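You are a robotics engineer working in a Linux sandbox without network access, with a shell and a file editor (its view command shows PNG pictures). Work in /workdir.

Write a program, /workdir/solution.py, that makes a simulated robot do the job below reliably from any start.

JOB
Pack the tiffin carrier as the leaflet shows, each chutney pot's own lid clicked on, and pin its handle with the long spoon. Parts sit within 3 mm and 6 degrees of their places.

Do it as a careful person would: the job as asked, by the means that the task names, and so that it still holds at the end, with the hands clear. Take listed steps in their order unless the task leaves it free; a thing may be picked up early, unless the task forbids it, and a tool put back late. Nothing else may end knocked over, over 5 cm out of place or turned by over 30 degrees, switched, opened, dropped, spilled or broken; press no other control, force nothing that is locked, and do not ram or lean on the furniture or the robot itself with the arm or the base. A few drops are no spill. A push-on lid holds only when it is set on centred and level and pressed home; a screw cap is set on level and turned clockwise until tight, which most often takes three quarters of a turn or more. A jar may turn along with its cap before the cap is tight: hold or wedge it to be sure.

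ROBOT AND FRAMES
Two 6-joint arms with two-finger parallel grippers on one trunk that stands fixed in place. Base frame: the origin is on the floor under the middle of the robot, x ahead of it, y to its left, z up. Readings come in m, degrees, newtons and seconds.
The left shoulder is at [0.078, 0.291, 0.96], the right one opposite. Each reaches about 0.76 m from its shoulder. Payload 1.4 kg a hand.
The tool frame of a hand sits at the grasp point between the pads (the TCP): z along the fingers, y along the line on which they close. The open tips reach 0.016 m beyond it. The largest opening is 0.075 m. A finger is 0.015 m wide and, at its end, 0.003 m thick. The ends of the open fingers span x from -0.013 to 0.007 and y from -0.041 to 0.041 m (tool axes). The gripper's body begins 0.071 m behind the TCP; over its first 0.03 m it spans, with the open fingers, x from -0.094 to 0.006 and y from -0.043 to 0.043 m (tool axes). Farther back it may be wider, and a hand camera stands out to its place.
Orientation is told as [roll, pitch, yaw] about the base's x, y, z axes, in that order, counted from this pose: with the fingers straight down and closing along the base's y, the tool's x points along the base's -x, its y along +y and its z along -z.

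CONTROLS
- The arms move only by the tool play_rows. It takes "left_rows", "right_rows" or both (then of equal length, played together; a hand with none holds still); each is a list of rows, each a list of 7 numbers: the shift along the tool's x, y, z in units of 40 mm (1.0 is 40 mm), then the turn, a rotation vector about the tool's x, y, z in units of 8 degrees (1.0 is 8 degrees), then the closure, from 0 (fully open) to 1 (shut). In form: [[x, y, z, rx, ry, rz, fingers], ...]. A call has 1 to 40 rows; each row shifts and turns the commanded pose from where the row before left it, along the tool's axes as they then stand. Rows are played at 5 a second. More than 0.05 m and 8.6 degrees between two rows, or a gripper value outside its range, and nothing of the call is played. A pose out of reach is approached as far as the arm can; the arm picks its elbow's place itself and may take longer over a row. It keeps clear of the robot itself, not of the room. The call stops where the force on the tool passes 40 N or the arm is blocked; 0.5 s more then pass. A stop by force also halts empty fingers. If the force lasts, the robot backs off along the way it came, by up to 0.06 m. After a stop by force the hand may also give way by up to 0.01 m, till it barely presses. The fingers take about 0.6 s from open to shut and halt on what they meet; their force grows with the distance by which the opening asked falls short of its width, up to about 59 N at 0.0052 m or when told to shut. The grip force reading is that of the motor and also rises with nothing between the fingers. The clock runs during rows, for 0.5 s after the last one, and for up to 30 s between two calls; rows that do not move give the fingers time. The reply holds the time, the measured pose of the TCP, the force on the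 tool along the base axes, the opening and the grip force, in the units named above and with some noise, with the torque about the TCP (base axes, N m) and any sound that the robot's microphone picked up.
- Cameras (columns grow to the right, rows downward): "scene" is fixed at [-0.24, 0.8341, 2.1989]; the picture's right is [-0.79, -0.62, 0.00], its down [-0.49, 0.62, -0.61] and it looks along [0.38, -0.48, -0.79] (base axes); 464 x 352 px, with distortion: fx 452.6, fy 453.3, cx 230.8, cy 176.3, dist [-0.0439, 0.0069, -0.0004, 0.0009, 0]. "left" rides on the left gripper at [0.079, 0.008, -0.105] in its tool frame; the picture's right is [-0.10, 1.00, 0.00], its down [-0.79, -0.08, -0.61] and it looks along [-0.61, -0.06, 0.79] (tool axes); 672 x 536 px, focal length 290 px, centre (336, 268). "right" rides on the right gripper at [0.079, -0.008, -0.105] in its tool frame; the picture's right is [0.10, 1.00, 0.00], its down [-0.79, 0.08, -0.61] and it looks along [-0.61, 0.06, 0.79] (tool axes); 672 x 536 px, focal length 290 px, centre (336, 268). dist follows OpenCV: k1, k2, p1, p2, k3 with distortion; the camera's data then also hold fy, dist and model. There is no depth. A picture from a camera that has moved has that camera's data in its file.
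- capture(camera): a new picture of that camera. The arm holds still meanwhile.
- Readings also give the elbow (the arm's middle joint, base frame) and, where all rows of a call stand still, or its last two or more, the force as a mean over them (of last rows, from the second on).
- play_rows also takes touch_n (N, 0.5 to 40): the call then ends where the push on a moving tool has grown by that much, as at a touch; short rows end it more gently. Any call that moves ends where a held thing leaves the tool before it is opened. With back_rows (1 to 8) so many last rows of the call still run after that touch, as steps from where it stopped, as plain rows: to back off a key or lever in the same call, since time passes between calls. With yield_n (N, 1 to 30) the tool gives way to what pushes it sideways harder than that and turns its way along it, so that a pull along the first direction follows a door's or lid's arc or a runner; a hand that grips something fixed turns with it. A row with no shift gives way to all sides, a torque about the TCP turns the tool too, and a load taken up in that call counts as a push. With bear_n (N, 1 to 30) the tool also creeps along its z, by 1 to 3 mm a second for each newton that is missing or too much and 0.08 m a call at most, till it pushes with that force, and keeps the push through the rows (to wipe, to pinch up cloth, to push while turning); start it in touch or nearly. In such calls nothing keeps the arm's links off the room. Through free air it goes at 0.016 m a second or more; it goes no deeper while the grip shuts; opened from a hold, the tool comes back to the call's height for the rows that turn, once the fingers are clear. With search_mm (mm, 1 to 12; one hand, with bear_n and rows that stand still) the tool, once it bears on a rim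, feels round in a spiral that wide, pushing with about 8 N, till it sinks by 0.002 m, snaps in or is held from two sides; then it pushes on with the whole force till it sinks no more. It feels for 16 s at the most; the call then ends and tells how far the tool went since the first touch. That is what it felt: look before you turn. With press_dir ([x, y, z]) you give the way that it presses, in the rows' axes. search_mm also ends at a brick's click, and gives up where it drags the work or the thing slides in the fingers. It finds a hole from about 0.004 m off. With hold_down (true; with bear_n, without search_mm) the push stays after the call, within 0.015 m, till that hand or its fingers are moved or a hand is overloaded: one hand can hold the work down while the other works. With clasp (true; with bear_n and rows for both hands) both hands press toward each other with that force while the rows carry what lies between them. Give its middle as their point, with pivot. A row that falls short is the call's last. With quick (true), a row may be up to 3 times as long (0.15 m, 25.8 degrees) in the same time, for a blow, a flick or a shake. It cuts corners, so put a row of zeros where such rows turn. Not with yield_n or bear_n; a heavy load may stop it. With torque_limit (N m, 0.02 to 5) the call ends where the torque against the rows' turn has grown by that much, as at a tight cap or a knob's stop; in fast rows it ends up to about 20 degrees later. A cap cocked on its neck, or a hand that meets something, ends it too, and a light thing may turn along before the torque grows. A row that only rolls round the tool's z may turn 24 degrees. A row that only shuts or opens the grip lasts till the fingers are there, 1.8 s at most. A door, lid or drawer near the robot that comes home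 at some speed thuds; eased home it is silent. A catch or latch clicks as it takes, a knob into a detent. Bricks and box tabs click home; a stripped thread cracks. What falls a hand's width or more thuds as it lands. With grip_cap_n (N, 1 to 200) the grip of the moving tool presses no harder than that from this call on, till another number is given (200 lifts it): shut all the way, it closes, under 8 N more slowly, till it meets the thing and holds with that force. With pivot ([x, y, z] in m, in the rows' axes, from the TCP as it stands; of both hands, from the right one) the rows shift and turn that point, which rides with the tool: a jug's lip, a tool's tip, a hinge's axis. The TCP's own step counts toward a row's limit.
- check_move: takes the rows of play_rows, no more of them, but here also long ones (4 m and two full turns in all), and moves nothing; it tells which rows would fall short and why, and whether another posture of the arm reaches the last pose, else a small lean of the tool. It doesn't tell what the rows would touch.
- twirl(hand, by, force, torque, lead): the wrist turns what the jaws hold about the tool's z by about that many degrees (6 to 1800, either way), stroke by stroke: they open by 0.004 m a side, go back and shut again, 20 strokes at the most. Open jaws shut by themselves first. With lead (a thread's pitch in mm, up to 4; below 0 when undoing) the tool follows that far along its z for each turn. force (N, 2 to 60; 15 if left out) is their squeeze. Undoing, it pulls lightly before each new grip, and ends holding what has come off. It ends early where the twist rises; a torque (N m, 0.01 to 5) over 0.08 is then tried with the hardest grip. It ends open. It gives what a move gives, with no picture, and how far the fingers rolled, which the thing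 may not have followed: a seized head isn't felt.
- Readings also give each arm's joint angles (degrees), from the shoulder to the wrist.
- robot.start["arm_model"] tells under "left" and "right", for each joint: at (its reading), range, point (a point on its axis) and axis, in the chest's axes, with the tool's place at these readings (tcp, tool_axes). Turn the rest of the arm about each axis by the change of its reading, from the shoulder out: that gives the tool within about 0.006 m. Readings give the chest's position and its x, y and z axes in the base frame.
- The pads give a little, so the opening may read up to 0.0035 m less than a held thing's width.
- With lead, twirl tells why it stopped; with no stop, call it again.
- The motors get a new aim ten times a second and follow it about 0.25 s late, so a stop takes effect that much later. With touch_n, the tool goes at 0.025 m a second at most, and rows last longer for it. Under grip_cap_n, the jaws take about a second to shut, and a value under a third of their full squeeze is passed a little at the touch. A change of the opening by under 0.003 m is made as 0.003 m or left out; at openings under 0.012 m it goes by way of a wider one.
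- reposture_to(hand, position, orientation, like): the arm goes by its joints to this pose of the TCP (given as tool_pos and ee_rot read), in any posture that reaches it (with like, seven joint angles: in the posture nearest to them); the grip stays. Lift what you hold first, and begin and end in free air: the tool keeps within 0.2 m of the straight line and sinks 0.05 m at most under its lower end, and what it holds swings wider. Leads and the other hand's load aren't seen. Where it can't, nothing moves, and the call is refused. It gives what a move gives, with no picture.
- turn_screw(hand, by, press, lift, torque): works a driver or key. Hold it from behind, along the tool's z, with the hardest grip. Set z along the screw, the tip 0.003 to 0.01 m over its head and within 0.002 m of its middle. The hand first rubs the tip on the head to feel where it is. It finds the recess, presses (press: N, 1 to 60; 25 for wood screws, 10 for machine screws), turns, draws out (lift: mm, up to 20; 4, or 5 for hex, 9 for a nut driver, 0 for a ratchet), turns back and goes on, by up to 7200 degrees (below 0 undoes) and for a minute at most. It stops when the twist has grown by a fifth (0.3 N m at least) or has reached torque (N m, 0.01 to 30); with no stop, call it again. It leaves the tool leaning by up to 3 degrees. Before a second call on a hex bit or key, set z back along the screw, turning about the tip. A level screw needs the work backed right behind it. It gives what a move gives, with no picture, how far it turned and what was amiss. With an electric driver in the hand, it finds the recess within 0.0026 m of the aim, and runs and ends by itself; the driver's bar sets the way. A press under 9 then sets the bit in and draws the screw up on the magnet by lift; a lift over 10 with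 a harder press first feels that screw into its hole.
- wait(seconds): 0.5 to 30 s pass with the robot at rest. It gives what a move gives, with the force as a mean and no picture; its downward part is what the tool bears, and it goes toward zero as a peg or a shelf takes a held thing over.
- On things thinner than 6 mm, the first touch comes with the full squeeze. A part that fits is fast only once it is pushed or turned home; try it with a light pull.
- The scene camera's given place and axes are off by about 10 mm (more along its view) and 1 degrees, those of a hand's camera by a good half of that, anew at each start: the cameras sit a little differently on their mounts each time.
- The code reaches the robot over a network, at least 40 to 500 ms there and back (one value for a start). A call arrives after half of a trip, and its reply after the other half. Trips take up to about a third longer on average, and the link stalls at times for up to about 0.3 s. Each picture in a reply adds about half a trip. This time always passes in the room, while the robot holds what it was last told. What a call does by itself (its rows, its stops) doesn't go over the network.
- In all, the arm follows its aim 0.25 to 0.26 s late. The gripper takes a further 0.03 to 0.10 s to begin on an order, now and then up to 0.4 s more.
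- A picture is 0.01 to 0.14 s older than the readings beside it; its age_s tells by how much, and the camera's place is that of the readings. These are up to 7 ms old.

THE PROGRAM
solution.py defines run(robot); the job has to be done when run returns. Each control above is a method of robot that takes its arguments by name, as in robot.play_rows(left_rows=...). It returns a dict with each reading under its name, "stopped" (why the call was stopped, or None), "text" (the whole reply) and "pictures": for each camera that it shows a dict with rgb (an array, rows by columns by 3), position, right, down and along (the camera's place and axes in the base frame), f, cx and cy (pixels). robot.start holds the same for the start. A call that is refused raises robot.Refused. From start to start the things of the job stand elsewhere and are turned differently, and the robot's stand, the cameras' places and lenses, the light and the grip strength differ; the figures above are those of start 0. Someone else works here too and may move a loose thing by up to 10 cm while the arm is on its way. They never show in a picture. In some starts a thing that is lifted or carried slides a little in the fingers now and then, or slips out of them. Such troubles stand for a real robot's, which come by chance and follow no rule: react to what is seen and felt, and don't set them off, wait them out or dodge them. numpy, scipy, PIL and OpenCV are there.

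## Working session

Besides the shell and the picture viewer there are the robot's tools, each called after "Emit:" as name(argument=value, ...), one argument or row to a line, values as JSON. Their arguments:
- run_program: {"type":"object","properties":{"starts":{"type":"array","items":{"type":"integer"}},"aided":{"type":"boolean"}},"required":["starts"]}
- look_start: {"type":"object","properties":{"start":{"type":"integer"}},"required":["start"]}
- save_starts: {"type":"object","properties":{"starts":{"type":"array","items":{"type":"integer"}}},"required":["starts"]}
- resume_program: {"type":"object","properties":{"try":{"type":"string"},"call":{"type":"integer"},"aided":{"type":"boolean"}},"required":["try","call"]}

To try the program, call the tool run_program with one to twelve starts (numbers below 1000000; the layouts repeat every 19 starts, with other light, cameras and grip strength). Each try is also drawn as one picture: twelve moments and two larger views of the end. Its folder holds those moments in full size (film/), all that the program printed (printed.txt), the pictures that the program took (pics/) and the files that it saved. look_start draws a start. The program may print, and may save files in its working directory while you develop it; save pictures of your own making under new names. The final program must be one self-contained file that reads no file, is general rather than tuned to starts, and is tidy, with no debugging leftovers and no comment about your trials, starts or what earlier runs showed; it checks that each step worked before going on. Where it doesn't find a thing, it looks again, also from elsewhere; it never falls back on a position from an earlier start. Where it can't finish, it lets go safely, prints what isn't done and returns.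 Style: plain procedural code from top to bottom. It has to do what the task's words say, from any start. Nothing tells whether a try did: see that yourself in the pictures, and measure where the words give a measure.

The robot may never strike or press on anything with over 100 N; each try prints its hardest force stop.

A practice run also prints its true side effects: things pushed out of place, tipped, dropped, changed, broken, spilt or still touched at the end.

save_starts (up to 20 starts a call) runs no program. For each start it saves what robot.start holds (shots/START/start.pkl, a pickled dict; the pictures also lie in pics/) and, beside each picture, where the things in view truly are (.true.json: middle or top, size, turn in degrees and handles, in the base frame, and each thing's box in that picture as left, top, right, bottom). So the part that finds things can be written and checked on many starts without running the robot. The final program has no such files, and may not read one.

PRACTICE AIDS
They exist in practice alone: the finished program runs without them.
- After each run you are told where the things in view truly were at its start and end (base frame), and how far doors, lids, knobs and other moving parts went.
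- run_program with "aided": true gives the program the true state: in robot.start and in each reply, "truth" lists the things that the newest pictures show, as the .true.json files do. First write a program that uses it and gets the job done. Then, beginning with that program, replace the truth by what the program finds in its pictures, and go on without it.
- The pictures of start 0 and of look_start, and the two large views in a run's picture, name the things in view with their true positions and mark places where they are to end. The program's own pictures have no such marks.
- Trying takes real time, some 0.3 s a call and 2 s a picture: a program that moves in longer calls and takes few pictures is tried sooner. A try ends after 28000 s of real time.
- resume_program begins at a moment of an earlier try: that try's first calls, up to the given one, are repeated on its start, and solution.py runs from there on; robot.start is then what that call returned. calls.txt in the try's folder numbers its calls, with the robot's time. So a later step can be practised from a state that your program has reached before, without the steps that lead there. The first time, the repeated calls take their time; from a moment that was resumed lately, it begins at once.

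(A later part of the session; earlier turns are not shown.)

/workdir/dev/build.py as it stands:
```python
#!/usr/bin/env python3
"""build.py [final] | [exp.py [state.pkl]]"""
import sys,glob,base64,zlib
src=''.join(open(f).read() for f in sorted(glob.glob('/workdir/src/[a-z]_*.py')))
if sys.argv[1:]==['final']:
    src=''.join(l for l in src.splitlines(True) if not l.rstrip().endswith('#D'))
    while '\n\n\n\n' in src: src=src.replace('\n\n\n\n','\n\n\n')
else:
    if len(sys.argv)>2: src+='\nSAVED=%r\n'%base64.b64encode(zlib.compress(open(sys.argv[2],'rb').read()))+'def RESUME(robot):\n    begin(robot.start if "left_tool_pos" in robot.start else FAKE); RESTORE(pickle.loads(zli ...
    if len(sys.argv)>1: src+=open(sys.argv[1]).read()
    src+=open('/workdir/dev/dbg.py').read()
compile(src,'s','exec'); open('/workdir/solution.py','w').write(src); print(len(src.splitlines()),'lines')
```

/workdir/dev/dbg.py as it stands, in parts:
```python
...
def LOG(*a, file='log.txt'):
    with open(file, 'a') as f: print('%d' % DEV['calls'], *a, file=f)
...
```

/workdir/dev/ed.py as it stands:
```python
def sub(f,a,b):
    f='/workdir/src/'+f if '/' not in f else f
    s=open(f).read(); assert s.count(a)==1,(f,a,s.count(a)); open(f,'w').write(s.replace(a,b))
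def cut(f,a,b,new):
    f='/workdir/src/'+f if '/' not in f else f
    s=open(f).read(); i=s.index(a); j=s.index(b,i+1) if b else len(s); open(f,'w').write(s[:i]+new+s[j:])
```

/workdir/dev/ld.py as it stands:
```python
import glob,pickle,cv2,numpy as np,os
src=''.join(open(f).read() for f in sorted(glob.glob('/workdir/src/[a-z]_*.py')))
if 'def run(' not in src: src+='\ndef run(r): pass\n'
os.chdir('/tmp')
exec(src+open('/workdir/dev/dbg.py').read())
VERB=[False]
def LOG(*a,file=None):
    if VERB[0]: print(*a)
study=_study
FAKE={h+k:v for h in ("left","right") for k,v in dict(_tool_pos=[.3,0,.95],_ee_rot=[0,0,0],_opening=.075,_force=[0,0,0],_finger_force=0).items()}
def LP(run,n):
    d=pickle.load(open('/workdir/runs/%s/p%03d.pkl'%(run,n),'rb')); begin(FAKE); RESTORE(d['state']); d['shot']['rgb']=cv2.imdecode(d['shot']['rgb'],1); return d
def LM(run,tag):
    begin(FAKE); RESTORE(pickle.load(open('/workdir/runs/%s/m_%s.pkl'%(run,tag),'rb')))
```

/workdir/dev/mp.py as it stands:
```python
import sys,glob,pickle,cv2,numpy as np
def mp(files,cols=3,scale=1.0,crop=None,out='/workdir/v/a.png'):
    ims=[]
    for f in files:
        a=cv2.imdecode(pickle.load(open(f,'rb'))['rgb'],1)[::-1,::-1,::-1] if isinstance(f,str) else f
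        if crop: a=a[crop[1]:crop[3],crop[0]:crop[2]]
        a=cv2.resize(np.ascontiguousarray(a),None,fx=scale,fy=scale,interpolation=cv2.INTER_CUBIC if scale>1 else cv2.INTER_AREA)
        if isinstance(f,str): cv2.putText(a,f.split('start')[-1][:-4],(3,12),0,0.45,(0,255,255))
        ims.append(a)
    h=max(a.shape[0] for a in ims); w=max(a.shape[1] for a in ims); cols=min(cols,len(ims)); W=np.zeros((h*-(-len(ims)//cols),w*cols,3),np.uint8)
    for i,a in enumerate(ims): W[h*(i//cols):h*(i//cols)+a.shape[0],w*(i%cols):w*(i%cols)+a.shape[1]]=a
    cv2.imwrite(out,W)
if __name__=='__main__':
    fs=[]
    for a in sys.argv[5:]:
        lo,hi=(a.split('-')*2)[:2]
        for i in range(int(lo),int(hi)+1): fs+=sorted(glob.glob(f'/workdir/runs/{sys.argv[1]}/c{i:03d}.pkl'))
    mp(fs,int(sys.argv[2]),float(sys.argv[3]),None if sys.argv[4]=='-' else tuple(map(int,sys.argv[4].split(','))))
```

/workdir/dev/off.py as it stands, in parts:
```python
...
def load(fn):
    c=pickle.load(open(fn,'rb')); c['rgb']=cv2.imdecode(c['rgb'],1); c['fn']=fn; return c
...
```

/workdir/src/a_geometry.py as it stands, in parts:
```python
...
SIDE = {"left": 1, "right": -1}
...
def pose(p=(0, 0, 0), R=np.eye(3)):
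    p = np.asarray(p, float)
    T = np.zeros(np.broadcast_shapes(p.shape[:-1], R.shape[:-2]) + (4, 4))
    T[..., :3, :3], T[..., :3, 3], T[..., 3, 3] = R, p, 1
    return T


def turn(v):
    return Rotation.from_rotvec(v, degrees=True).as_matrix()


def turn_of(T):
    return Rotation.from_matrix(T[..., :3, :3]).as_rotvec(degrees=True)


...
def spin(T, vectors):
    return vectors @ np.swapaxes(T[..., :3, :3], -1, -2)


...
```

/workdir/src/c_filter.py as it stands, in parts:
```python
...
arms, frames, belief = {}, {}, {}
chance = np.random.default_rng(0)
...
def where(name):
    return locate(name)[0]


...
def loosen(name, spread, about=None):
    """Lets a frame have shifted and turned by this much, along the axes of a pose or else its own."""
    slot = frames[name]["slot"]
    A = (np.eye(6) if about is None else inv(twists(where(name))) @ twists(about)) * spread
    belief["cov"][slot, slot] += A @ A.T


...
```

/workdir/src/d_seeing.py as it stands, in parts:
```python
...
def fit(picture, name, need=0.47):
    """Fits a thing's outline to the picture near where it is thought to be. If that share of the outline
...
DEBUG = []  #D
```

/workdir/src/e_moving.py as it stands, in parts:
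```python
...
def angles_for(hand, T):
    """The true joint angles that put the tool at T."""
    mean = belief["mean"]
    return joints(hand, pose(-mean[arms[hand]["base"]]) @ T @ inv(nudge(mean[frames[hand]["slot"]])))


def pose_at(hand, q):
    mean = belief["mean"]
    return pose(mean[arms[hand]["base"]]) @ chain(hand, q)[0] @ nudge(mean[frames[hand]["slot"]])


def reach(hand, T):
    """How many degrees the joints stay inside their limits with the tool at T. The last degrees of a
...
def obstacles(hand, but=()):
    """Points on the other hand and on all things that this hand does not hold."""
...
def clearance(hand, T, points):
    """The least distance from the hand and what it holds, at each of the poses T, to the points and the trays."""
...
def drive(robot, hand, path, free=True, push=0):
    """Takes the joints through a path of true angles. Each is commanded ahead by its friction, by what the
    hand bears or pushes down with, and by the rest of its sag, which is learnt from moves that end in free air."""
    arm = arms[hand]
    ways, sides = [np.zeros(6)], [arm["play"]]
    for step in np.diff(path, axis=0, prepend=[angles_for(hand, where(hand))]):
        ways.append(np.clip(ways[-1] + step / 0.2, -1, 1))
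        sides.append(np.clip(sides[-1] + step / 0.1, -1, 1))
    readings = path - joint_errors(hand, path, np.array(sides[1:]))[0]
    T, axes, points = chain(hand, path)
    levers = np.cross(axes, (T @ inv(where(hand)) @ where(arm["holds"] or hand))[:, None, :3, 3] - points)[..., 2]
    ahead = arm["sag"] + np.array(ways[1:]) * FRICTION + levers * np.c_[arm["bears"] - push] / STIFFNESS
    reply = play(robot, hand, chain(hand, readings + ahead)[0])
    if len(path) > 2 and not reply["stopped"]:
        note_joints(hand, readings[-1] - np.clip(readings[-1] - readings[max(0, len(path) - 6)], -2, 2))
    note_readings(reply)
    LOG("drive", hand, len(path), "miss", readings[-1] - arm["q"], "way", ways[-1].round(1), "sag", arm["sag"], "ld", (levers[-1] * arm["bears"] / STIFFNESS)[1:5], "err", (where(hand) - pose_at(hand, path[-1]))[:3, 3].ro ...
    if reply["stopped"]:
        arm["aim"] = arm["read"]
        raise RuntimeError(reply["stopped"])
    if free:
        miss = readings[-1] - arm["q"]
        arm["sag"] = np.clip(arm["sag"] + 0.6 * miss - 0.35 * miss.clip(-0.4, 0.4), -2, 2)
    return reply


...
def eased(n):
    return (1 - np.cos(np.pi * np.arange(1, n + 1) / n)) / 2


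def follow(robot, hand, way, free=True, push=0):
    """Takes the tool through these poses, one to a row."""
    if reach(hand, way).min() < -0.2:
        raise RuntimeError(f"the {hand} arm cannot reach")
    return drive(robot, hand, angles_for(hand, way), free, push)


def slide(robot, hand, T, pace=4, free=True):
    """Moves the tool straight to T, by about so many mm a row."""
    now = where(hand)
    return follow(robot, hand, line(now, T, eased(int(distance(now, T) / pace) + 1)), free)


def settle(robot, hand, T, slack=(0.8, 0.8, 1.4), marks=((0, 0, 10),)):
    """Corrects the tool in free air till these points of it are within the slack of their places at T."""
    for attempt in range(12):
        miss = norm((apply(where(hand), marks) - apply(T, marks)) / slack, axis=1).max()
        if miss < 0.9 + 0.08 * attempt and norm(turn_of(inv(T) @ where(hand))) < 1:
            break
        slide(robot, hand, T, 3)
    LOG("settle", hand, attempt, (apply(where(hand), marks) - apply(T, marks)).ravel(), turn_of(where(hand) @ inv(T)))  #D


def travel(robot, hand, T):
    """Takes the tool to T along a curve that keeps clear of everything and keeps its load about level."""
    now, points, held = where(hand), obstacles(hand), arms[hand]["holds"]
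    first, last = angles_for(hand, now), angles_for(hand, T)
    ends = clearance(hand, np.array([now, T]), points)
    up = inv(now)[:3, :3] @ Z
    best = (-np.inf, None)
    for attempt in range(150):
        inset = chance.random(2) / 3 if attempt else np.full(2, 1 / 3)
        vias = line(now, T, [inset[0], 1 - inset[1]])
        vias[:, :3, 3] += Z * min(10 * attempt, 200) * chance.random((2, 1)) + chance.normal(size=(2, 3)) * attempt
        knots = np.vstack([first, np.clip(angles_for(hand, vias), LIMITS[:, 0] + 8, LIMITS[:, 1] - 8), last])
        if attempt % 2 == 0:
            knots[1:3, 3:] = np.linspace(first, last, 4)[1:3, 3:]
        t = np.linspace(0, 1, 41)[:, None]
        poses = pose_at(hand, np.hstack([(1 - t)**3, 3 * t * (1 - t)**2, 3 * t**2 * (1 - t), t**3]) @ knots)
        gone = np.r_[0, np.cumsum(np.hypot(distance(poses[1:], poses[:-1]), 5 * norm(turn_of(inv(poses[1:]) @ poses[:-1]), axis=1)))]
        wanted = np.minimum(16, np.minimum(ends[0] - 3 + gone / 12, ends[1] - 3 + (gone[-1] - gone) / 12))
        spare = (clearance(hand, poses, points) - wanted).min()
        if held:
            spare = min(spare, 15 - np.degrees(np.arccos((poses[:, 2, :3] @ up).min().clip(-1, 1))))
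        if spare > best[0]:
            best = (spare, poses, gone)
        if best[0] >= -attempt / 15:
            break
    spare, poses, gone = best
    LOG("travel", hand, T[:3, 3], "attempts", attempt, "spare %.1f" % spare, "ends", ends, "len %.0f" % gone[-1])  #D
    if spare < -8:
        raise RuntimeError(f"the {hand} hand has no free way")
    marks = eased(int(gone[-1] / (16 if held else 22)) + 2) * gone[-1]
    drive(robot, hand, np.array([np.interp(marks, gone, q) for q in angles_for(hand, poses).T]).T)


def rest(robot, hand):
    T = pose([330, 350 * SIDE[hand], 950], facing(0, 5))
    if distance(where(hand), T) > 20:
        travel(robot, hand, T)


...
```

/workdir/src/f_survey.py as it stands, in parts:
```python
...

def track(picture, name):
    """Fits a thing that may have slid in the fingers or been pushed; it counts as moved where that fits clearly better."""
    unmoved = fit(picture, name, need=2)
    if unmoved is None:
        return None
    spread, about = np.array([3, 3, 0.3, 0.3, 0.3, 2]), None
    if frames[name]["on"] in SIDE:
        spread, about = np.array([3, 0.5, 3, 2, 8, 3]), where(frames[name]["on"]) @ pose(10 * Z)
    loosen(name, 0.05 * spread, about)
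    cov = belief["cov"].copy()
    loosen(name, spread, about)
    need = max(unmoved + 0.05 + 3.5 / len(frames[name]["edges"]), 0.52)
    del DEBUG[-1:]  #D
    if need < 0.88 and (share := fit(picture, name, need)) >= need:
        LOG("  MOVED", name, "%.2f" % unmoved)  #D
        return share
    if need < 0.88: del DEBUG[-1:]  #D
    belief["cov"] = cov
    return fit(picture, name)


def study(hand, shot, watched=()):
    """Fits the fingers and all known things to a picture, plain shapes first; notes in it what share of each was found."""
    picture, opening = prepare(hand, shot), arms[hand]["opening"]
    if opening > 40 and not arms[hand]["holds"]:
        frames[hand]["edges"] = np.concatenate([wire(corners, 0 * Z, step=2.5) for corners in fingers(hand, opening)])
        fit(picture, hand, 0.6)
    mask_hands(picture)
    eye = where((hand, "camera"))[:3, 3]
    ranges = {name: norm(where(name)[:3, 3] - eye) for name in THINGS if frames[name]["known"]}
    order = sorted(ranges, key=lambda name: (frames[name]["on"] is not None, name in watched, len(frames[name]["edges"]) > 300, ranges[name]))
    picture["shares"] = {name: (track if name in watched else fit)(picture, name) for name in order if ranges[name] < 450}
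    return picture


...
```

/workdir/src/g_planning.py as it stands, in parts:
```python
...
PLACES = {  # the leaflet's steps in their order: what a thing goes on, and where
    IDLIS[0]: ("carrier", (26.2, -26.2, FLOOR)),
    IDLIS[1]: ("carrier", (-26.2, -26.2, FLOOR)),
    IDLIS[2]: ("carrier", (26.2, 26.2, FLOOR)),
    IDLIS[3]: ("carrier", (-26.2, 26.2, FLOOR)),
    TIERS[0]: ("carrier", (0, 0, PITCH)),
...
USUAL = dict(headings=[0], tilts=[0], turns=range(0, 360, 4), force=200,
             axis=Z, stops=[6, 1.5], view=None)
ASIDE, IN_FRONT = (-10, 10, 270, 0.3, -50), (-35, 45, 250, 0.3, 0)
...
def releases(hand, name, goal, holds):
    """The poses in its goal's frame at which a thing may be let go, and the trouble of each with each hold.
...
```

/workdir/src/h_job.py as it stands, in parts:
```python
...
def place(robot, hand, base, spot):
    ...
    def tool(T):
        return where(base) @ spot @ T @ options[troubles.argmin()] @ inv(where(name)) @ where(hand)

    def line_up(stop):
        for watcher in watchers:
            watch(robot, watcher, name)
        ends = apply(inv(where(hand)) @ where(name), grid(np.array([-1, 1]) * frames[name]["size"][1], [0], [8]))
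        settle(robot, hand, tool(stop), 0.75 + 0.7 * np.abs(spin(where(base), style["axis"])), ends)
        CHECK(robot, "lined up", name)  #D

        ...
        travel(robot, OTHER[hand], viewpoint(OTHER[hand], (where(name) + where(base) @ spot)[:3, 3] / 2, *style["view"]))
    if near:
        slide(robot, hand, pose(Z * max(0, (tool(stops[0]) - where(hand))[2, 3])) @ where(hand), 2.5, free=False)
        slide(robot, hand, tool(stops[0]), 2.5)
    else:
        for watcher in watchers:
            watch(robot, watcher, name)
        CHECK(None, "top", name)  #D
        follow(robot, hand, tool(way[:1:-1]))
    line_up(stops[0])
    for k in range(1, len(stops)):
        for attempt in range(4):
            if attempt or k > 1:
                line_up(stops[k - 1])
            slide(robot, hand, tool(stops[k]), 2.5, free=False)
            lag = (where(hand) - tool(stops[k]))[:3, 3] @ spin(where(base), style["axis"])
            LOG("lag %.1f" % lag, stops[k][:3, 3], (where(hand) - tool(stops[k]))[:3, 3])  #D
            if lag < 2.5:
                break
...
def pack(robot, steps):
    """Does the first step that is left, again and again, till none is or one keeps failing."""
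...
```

```bash
cd /workdir; for s in 0 18; do grep -E "STEP|LOST|MOVED [^c]" runs/015_start$s/log.txt | cut -c1-60 | tr '\n' ';'; echo; grep -c "MOVED carrier" runs/015_start$s/log.txt; grep -E "CHECK lined" runs/015_start$s/log.txt | sed -n 2,5p| cut -c1-90; grep "CHECK insp" runs/015_start$s/log.txt | tail -1; done; grep -A1 "release first tier" runs/015_start0/log.txt | head -2;  sed -n '/surveyed/,$p' runs/015_start15/log.txt | head -32 | cut -c1-200
```

```text
38 STEP carrier 1;59 STEP first idli 1;84 STEP second idli 1;107 STEP third idli 1;119   MOVED third idli 0.54;121   LOST red cap still [628.73 178.6  743.99] 0.0;135 STEP third idli 2;157 STEP fourth idli 1;180 STEP first tier 1;191 STEP first tier 2;194   MOVED first tier 0.55;217 STEP first tier 3;238 STEP first tier 4;
4
76 CHECK lined up fiid true(24.5 -26.9 9.4 t11) mine(24.6 -27.1 9.6 t10.0) | C [0.401, -0.
99 CHECK lined up seid true(-27.1 -25.5 10.4 t6) mine(-26.5 -25.1 11.3 t5.2) | C [0.401, -
127 CHECK lined up thid true(25.7 28.8 9.4 t11) mine(24.4 27.5 10.1 t9.8) | C [0.401, -0.0
149 CHECK lined up thid true(25.3 26.8 11.4 t0) mine(26.1 25.9 11.4 t0.2) | C [0.401, -0.0
180 CHECK inspected fiid true(26.7 -26.3 3.4 t0) mine(26.6 -26.5 3.7 t0.2) seid true(-26.3 -26.7 3.4 t0) mine(-26.1 -26.7 3.7 t0.4) thid true(25.3 26.8 3.4 t0) mine(26.1 26.1 3.4 t0.3) foid true(-27.8 25.5 3.4 t0) mine(-26.9 25.8 3.4 t0.2) | C [0.401, -0.004] -79.0 0
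38 STEP carrier 1;61 STEP first idli 1;88 STEP first idli 2;118 STEP second idli 1;145 STEP third idli 1;172 STEP third idli 2;195 STEP fourth idli 1;220 STEP first tier 1;235 STEP first tier 2;238   MOVED first tier 0.70;256 STEP first tier 3;259   MOVED first tier 0.59;277   MOVED first tier 0.52;277 STEP first tier 4;
2
80 CHECK lined up fiid true(25.3 -28.1 10.4 t11) mine(25.0 -27.6 9.9 t10.1) | C [0.401, 0.
110 CHECK lined up fiid true(26.7 -26.3 12.4 t0) mine(26.3 -26.5 12.4 t0.2) | C [0.401, 0.
137 CHECK lined up seid true(-24.3 -27.0 11.4 t10) mine(-24.3 -27.5 10.3 t10.1) | C [0.401
164 CHECK lined up thid true(25.5 27.8 9.4 t11) mine(24.7 27.0 10.1 t9.9) | C [0.401, 0.07
220 CHECK inspected fiid true(26.7 -26.3 3.4 t0) mine(26.4 -26.2 3.7 t0.1) seid true(-26.1 -25.7 3.4 t0) mine(-26.0 -25.8 3.6 t0.3) thid true(26.1 25.7 3.4 t0) mine(26.2 26.1 3.5 t0.4) foid true(-25.7 26.1 3.4 t0) mine(-25.5 26.5 3.5 t0.1) | C [0.401, 0.076] -79.0 0
191 release first tier [ 0.  0. 40.] 0.01 []
191 travel left [272.42  -7.81 838.34] attempts 149 spare -18.9 ends [32.67 13.63] len 545
38 ===== surveyed clock 70.9 cpu 16
38 STEP carrier 1
38 grip plan carrier left style/gap,spare x2 [90.  40.   0.  50.  14.  50.  34.7]
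39 grip left 21.0 200 -> 20.5 0.1
39 way 15 [ 1.5  0.  70. ] 0.0 [ 9  9  9  9  9  9  9  9  9  9 10 10 10 11 14]
39 travel left [505.42 -34.08 948.41] attempts 0 spare 1.5 ends [50.   14.31] len 477
41 pic 37 left reca:0.84:0.4:4 grca:0.86:0.3:2 seti:0.65:0.7:4 car:0.74:1.1:2
44 pic 38 left repo:0.83:1.6:4 grpo:0.86:0.5:3 reca:0.85:0.9:3 grca:0.88:0.2:2 seti:0.67:0.7:4 car:0.78:0.8:2
47 settle left 3 [ 0.23 -0.09 -0.91] [-0.22 -0.04  0.18]
48 grip left 0.0 200 -> 2.8 56.6
50 pic 39 left reca:0.83:1.4:3 grca:0.85:0.7:2 seti:0.69:0.9:4 car:0.75:0.6:23
50 in hand carrier [-1.17  0.16 -1.26] [ 0.08 -0.17 -0.06]
50 release carrier [0. 0. 0.] 0.00 []
50 way 8 [ 0.  0. 35.] 0.0 [-8 -3  2  7 12 17 22 27]
50 travel left [325.05  -7.9  918.  ] attempts 0 spare 10.2 ends [50. 27.] len 189
52 pic 40 left lid:0.78:2.0:7 fiid:0.62:1.8:2 repo:0.76:0.7:2 grpo:0.75:0.3:2 seva:0.66:0.8:1 reca:0.67:0.3:1 fiti:0.67:0.6:4 car:0.26:3.1:4
52 CHECK top | C [0.348, -0.075] -79.0 1
54 pic 41 left lid:0.78:1.0:6 repo:0.74:0.3:2 grpo:0.68:0.3:2 seva:0.64:0.6:1 reca:0.65:0.2:1 fiti:0.63:0.5:4 car:0.29:2.1:5
66 settle left 11 [11.99 -3.14 13.64 12.06 -3.13 13.91] [-0.81 -2.58  0.35]
67 CHECK lined up | C [0.354, -0.077] -78.0 1
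68 lag 16.0 [0.  0.  1.5] [ 5.89 -1.16 16.02]
70 pic 42 left lid:0.73:3.6:7 repo:0.73:1.5:2 grpo:0.69:0.4:2 seva:0.46:0.3:2 reca:0.66:0.6:2 grca:0.82:0.2:2 fiti:0.63:0.5:4 car:0.21:1.0:6
82 settle left 11 [14.52 -2.08 14.38 14.65 -2.05 14.61] [-0.58 -2.98  0.66]
83 CHECK lined up | C [0.355, -0.077] -78.0 1
84 lag 17.1 [0.  0.  1.5] [ 7.11 -0.86 17.12]
86 pic 43 left lid:0.81:1.7:7 repo:0.74:0.5:2 grpo:0.71:0.3:2 seva:0.44:0.4:2 reca:0.67:0.4:2 grca:0.84:0.2:2 fiti:0.65:0.4:4 car:0.21:1.1:7
98 settle left 11 [15.54 -2.09 15.1  15.68 -2.06 15.36] [-0.71 -3.02  0.72]
99 CHECK lined up | C [0.355, -0.077] -78.0 1
100 lag 17.4 [0.  0.  1.5] [ 7.82 -0.7  17.38]
102 pic 44 left lid:0.8:1.9:7 repo:0.73:0.8:2 grpo:0.69:0.4:2 seva:0.44:0.3:2 reca:0.68:0.4:2 grca:0.83:0.1:2 fiti:0.64:0.5:4 car:0.22:1.1:7
114 settle left 11 [16.16 -2.09 15.2  16.32 -2.06 15.46] [-0.68 -3.16  0.81]
115 CHECK lined up | C [0.356, -0.077] -78.0 1
```

```bash
cd /workdir/dev; cat > t11.py <<'E'
from ld import *
from mp import mp
for n in (38,39,40,41,42):
    d=LP('015_start15',n); print(n,d['state']['calls'],[(t['centre'],t['foot_top_z'],t['yaw'],t['tilt']) for t in d['truth'] if 'carrier' in t['name']], where('left')[:3,3], where('carrier')[:3,3])
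mp([cv2.imread('/workdir/runs/015_start15/o%03d.jpg'%n) for n in (39,40)],2,0.9)
for c,a,r in pickle.load(open('/workdir/runs/015_start15/rec.pkl','rb')):
    if c==51: print(r['text'])
E
python3 t11.py; grep "^5[0-3] " ../runs/015_start15/moves.txt | cut -c1-260
```

```text
38 44 [([0.518, -0.098, 0.826], [0.74, 0.913], -85.0, 0)] [504.42 -34.75 879.35] [ 509.68 -105.46  739.66]
39 50 [([0.518, -0.098, 0.893], [0.806, 0.98], -85.0, 0)] [504.85 -33.79 943.83] [ 509.88 -105.04  806.72]
40 52 [([0.348, -0.075, 0.845], [0.757, 0.934], -79.0, 1)] [326.2   -9.38 919.41] [339.9  -79.93 782.62]
41 54 [([0.35, -0.077, 0.828], [0.739, 0.917], -79.0, 2)] [326.6  -10.2  899.03] [342.12 -82.2  763.2 ]
42 70 [([0.354, -0.077, 0.827], [0.74, 0.915], -78.0, 1)] [331.84 -10.05 895.66] [352.57 -81.8  760.38]
clock: 98.0
left_tool_pos: [0.3295, -0.0097, 0.917]
left_ee_rot: [-2.4, -38.1, 12.9]
left_force: [0.5, -0.8, -2.3]
left_wrist_torque: [0.16, 0.07, -0.04]
left_opening: 0.0028
left_finger_force: 56.9
left_joint angles: [57.6, 20.0, 0.0, 98.1, 44.5, 124.5, 64.2]
left_elbow: [0.119, 0.207, 1.208]
right_tool_pos: [0.3427, -0.3502, 0.95]
right_ee_rot: [2.6, -4.6, -1.5]
right_force: [0.8, -0.1, -0.4]
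right_wrist_torque: [-0.01, 0.0, 0.02]
right_opening: 0.075
right_finger_force: 0.0
right_joint angles: [-10.6, 9.3, 0.0, 100.7, 65.9, 86.7, -9.1]
right_elbow: [0.1211, -0.3108, 1.2209]
left joints allow a turn about the tool's z of: [190.0, -50.0]
chest position: [-0.0001, -0.0001, 0.9598]
chest axes: [[1.0, 0.0, 0.0], [0.0, 1.0, 0.0], [0.0, 0.0, 1.0]]
51 drive left 13 miss [ 0.1  -0.14  0.55 -0.21  0.29  0.25] way [ 1. -1.  1. -1.  1.  1.] sag [ 0.01 -0.1  -0.28  0.19  0.05  0.04] ld [-0.73 -0.59 -1.5   0.57] err [ 0.8 -1.4  1.3] F [ 0.5 -0.8 -2.3] op 2.8 
53 drive left 6 miss [-0.01  0.5   0.53 -0.23 -0.1  -0.25] way [ 0.5  1.   1.  -1.   1.   1. ] sag [ 0.04 -0.13 -0.09  0.14  0.12  0.11] ld [-0.74 -0.58 -1.51  0.56] err [ 1.4 -2.2  5.8] F [-0.1  0.3  2. ] op 2.8 
```

View /workdir/v/a.png

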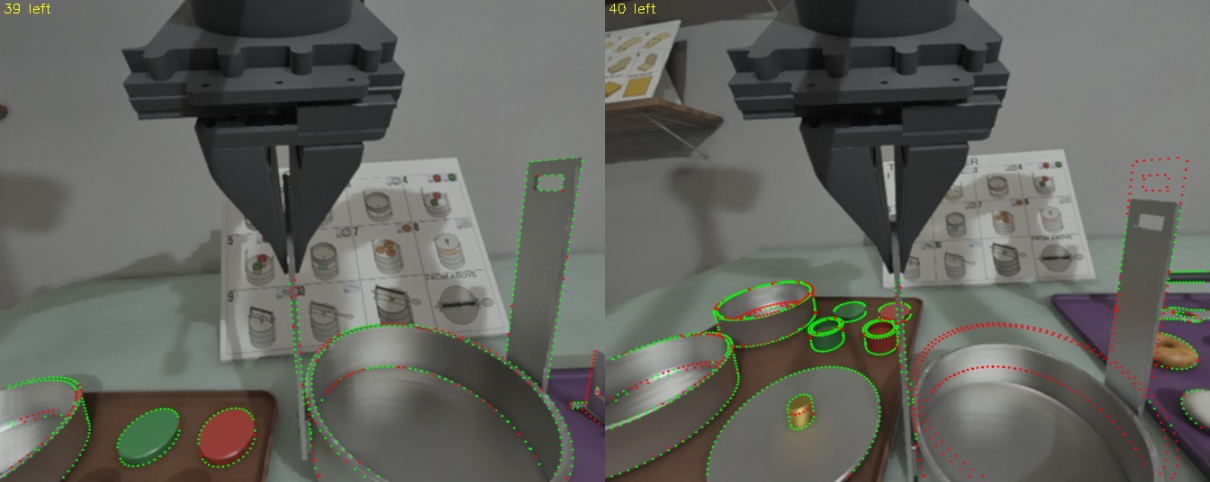

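```bash
cd /workdir/dev; cat > t12.py <<'E'
from ld import *
import ld,re
n=int(re.findall(r'pic (\d+) left[^\n]*\n\d+ in hand first tier',open('/workdir/runs/015_start0/log.txt').read())[0])
d=LP('015_start0',n); study('left',d['shot']); h='left'; name='first tier'
G=where('carrier')@pose(PLACES[name][1]); o,t=releases(h,name,G,(inv(where(name))@where(h))[None]); T=G@pose([0,-55,18])@o[t.argmin()]@inv(where(name))@where(h)
print(angles_for(h,where(h)),angles_for(h,T),where(h)[:3,3],T[:3,3],where(name)[:3,3]); pts=obstacles(h)
for z in range(0,200,30): print(z,clearance(h,(pose(z*Z)@T)[None],pts),angles_for(h,pose(z*Z)@T),clearance(h,(pose(z*Z)@where(h))[None],pts),angles_for(h,pose(z*Z)@where(h)))
E
python3 t12.py
```

```text
[ -1.18  51.83  64.77  57.69  82.07 -53.36] [ 57.26  30.68  98.22  42.69  83.62 -30.06] [534.79 332.35 824.9 ] [272.54  -7.52 837.98] [591.12 368.17 788.31]
0 [13.63] [ 57.26  30.68  98.22  42.69  83.62 -30.06] [32.67] [ -1.18  51.83  64.77  57.69  82.07 -53.36]
30 [13.61] [ 57.26  28.21  94.71  48.67  83.62 -30.06] [33.28] [ -1.18  50.33  60.59  63.37  82.07 -53.36]
60 [13.58] [ 57.26  26.37  90.37  54.85  83.62 -30.06] [50.] [ -1.18  49.67  54.94  69.68  82.07 -53.36]
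90 [13.56] [ 57.26  25.22  85.13  61.24  83.62 -30.06] [50.] [ -1.18  50.19  47.17  76.92  82.07 -53.36]
120 [14.86] [ 57.26  24.82  78.88  67.89  83.62 -30.06] [50.] [ -1.18  52.89  35.28  86.12  82.07 -53.36]
150 [37.] [ 57.26  25.28  71.38  74.93  83.62 -30.06] [50.] [ -1.18  60.45  13.76 100.08  82.07 -53.36]
180 [50.] [ 57.26  26.83  62.16  82.6   83.62 -30.06] [50.] [ -1.18  57.66  13.76 102.87  82.07 -53.36]
```

```bash
cd /workdir/dev; cat > /tmp/p3.py <<'E'
import sys; sys.path.insert(0,'/workdir/dev')
from ed import *
f='e_moving.py'
cut(f,'def travel','def rest','''def travel(robot, hand, T):
    """Takes the tool to T, with its load level, along a curve that is bent till it keeps clear of everything."""
    ends, points, held = np.array([where(hand), T]), obstacles(hand), arms[hand]["holds"]
    t = np.linspace(0, 1, 41)[:, None]
    plain = pose_at(hand, np.c_[1 - t, t] @ angles_for(hand, ends))
    if held:
        ups = spin(plain, (np.c_[1 - t, t] @ ends[:, 2, :3])[:, None])[:, 0]
        plain[:, :3, :3] = turn(np.degrees(np.cross(ups, Z))) @ plain[:, :3, :3]
    bulges = 12 * t * (1 - t) * np.c_[(1 - t)**2, t * (1 - t), t**2]
    room, spare = clearance(hand, ends, points) - 3, min(2, *reach(hand, ends))
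    best = dict(cost=np.inf, bends=np.zeros((3, 3)))
    for attempt in range(300):
        bends = best["bends"] + (chance.normal(size=(3, 3)) + Z / 2) * chance.random((3, 1))**2 * min(10 * attempt, 70)
        poses = pose(bulges @ bends) @ plain
        steps = inv(poses[:-1]) @ poses[1:]
        gone = np.r_[0, np.cumsum(np.hypot(norm(steps[:, :3, 3], axis=1), 5 * norm(turn_of(steps), axis=1)))]
        wanted = np.minimum(18, np.minimum(room[0] + gone / 12, room[1] + (gone[-1] - gone) / 12))
        lack = np.maximum(wanted - clearance(hand, poses, points), 5 * (spare - reach(hand, poses))).clip(0)
        if lack @ lack + gone[-1] / 20 < best["cost"]:
            best = dict(cost=lack @ lack + gone[-1] / 20, bends=bends, poses=poses, gone=gone, lack=lack.max())
        if best["lack"] <= attempt / 30:
            break
    else:
        LOG("travel", hand, T[:3, 3], "FAILED lack %.1f" % best["lack"], "ends", room + 3)  #D
        raise RuntimeError(f"the {hand} hand has no free way")
    LOG("travel", hand, T[:3, 3], "attempts", attempt, "lack %.1f" % best["lack"], "ends", room + 3, "len %.0f" % best["gone"][-1])  #D
    marks = eased(int(best["gone"][-1] / (16 if held else 22)) + 2) * best["gone"][-1]
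    drive(robot, hand, np.array([np.interp(marks, best["gone"], q) for q in angles_for(hand, best["poses"]).T]).T)


''')
sub(f,'miss.clip(-0.4, 0.4), -2, 2)','miss.clip(-0.4, 0.4), -1, 1)')
sub(f,'''        slide(robot, hand, T, 3)
''','''        if miss > 4 and attempt > 2:
            arms[hand]["sag"] = np.zeros(6)
            raise RuntimeError(f"something is in the {hand} hand's way")
        slide(robot, hand, T, 3)
''')
f='f_survey.py'
cut(f,'def track','def study','''def unsettle(name, share):
    """Lets a thing have been pushed, or have slid down and swung in the fingers, by this share of a few mm."""
    hand = frames[name]["on"]
    if hand in SIDE:
        pads = where(hand) @ pose(10 * Z)
        loosen(name, share * np.array([1.2, 0.3, 1.2, 1, 5, 1.5]), pads)
        loosen(name, share * np.array([0, 0, 4, 0, 0, 0]), pose(pads[:3, 3]))
    else:
        loosen(name, share * np.array([3, 3, 0.3, 0.3, 0.3, 2]))


def track(picture, name):
    """Fits a thing that may have moved a little; it counts as moved where that fits clearly better."""
    unmoved = fit(picture, name, need=2)
    if unmoved is None:
        return None
    unsettle(name, 0.05)
    need, cov = max(unmoved + 0.05 + 3.5 / len(frames[name]["edges"]), 0.52), belief["cov"]
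    del DEBUG[-1:]  #D
    for amount in [] if need > 0.88 else [1] if unmoved > 0.45 else [1, 3]:
        belief["cov"] = cov.copy()
        unsettle(name, amount)
        if (share := fit(picture, name, need)) >= need:
            LOG("  MOVED", name, "%.2f" % unmoved, amount)  #D
            return share
        del DEBUG[-1:]  #D
    belief["cov"] = cov
    return fit(picture, name)


''')
f='h_job.py'
sub(f,'''    line_up(stops[0])
''','''    if not base:
        slide(robot, hand, tool(stops[1]), 2.5, free=False)
        slide(robot, hand, where(hand), free=False)
        return
    line_up(stops[0])
''')
sub(f,'follow(robot, hand, tool(way[:1:-1]))','follow(robot, hand, tool(way[:1:-1]), free=False)')
sub('g_planning.py','stops=[6, 1.5]','stops=[6, 0.5]')
E
python3 /tmp/p3.py; cat >> t12.py <<'E'
VERB[0]=True; ld.drive=lambda r,h,p: print(pose_at(h,p)[::4,:3,3].T.round())
import time; t=time.time(); travel(None,h,T); travel(None,h,T); print(time.time()-t)
E
python3 t12.py | tail -9
cat > r1.py <<'E'


def run(robot):
    RESUME(robot)
    left = pack(robot, {"carrier": (None, frames["carrier"]["handy"]), **{name: (base, pose(offset)) for name, (base, offset) in PLACES.items()}})
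    print(left)
E
grep "=====" ../runs/015_start0/log.txt ../runs/015_start18/log.txt | grep fourth; python3 build.py r1.py ../runs/015_start0/m_fourth_idli.pkl; sed -n 178,182p ../runs/015_start0/calls.txt | cut -c1-100
```

```text
travel left [272.54  -7.52 837.98] attempts 123 lack 2.6 ends [32.67 13.63] len 1018
[[ 534.  526.  503.  473.  435.  393.  346.  274.  188.  116.   78.  125.  174.  216.  247.  266.  273.]
 [ 332.  324.  308.  280.  241.  191.  133.   93.  122.  173.  202.  149.   96.   52.   18.   -1.   -8.]
 [ 825.  833.  850.  878.  913.  954.  998. 1031. 1019.  982.  917.  876.  859.  849.  844.  840.  838.]]
travel left [272.54  -7.52 837.98] attempts 23 lack 0.0 ends [32.67 13.63] len 747
[[535. 537. 540. 527. 469. 385. 293. 205. 148. 193. 239. 266.]
 [332. 322. 296. 252. 207. 176. 154. 131.  87.  37.  10.  -5.]
 [826. 841. 874. 913. 931. 927. 912. 892. 864. 847. 841. 839.]]
1.578409194946289
../runs/015_start0/log.txt:180 ===== fourth idli clock 322.4 cpu 37
../runs/015_start18/log.txt:220 ===== fourth idli clock 441.9 cpu 38
1336 lines
178 319.2 s capture
179 322.4 s play_rows
180 322.5 s capture
181 328.7 s play_rows
182 330.2 s play_rows
```

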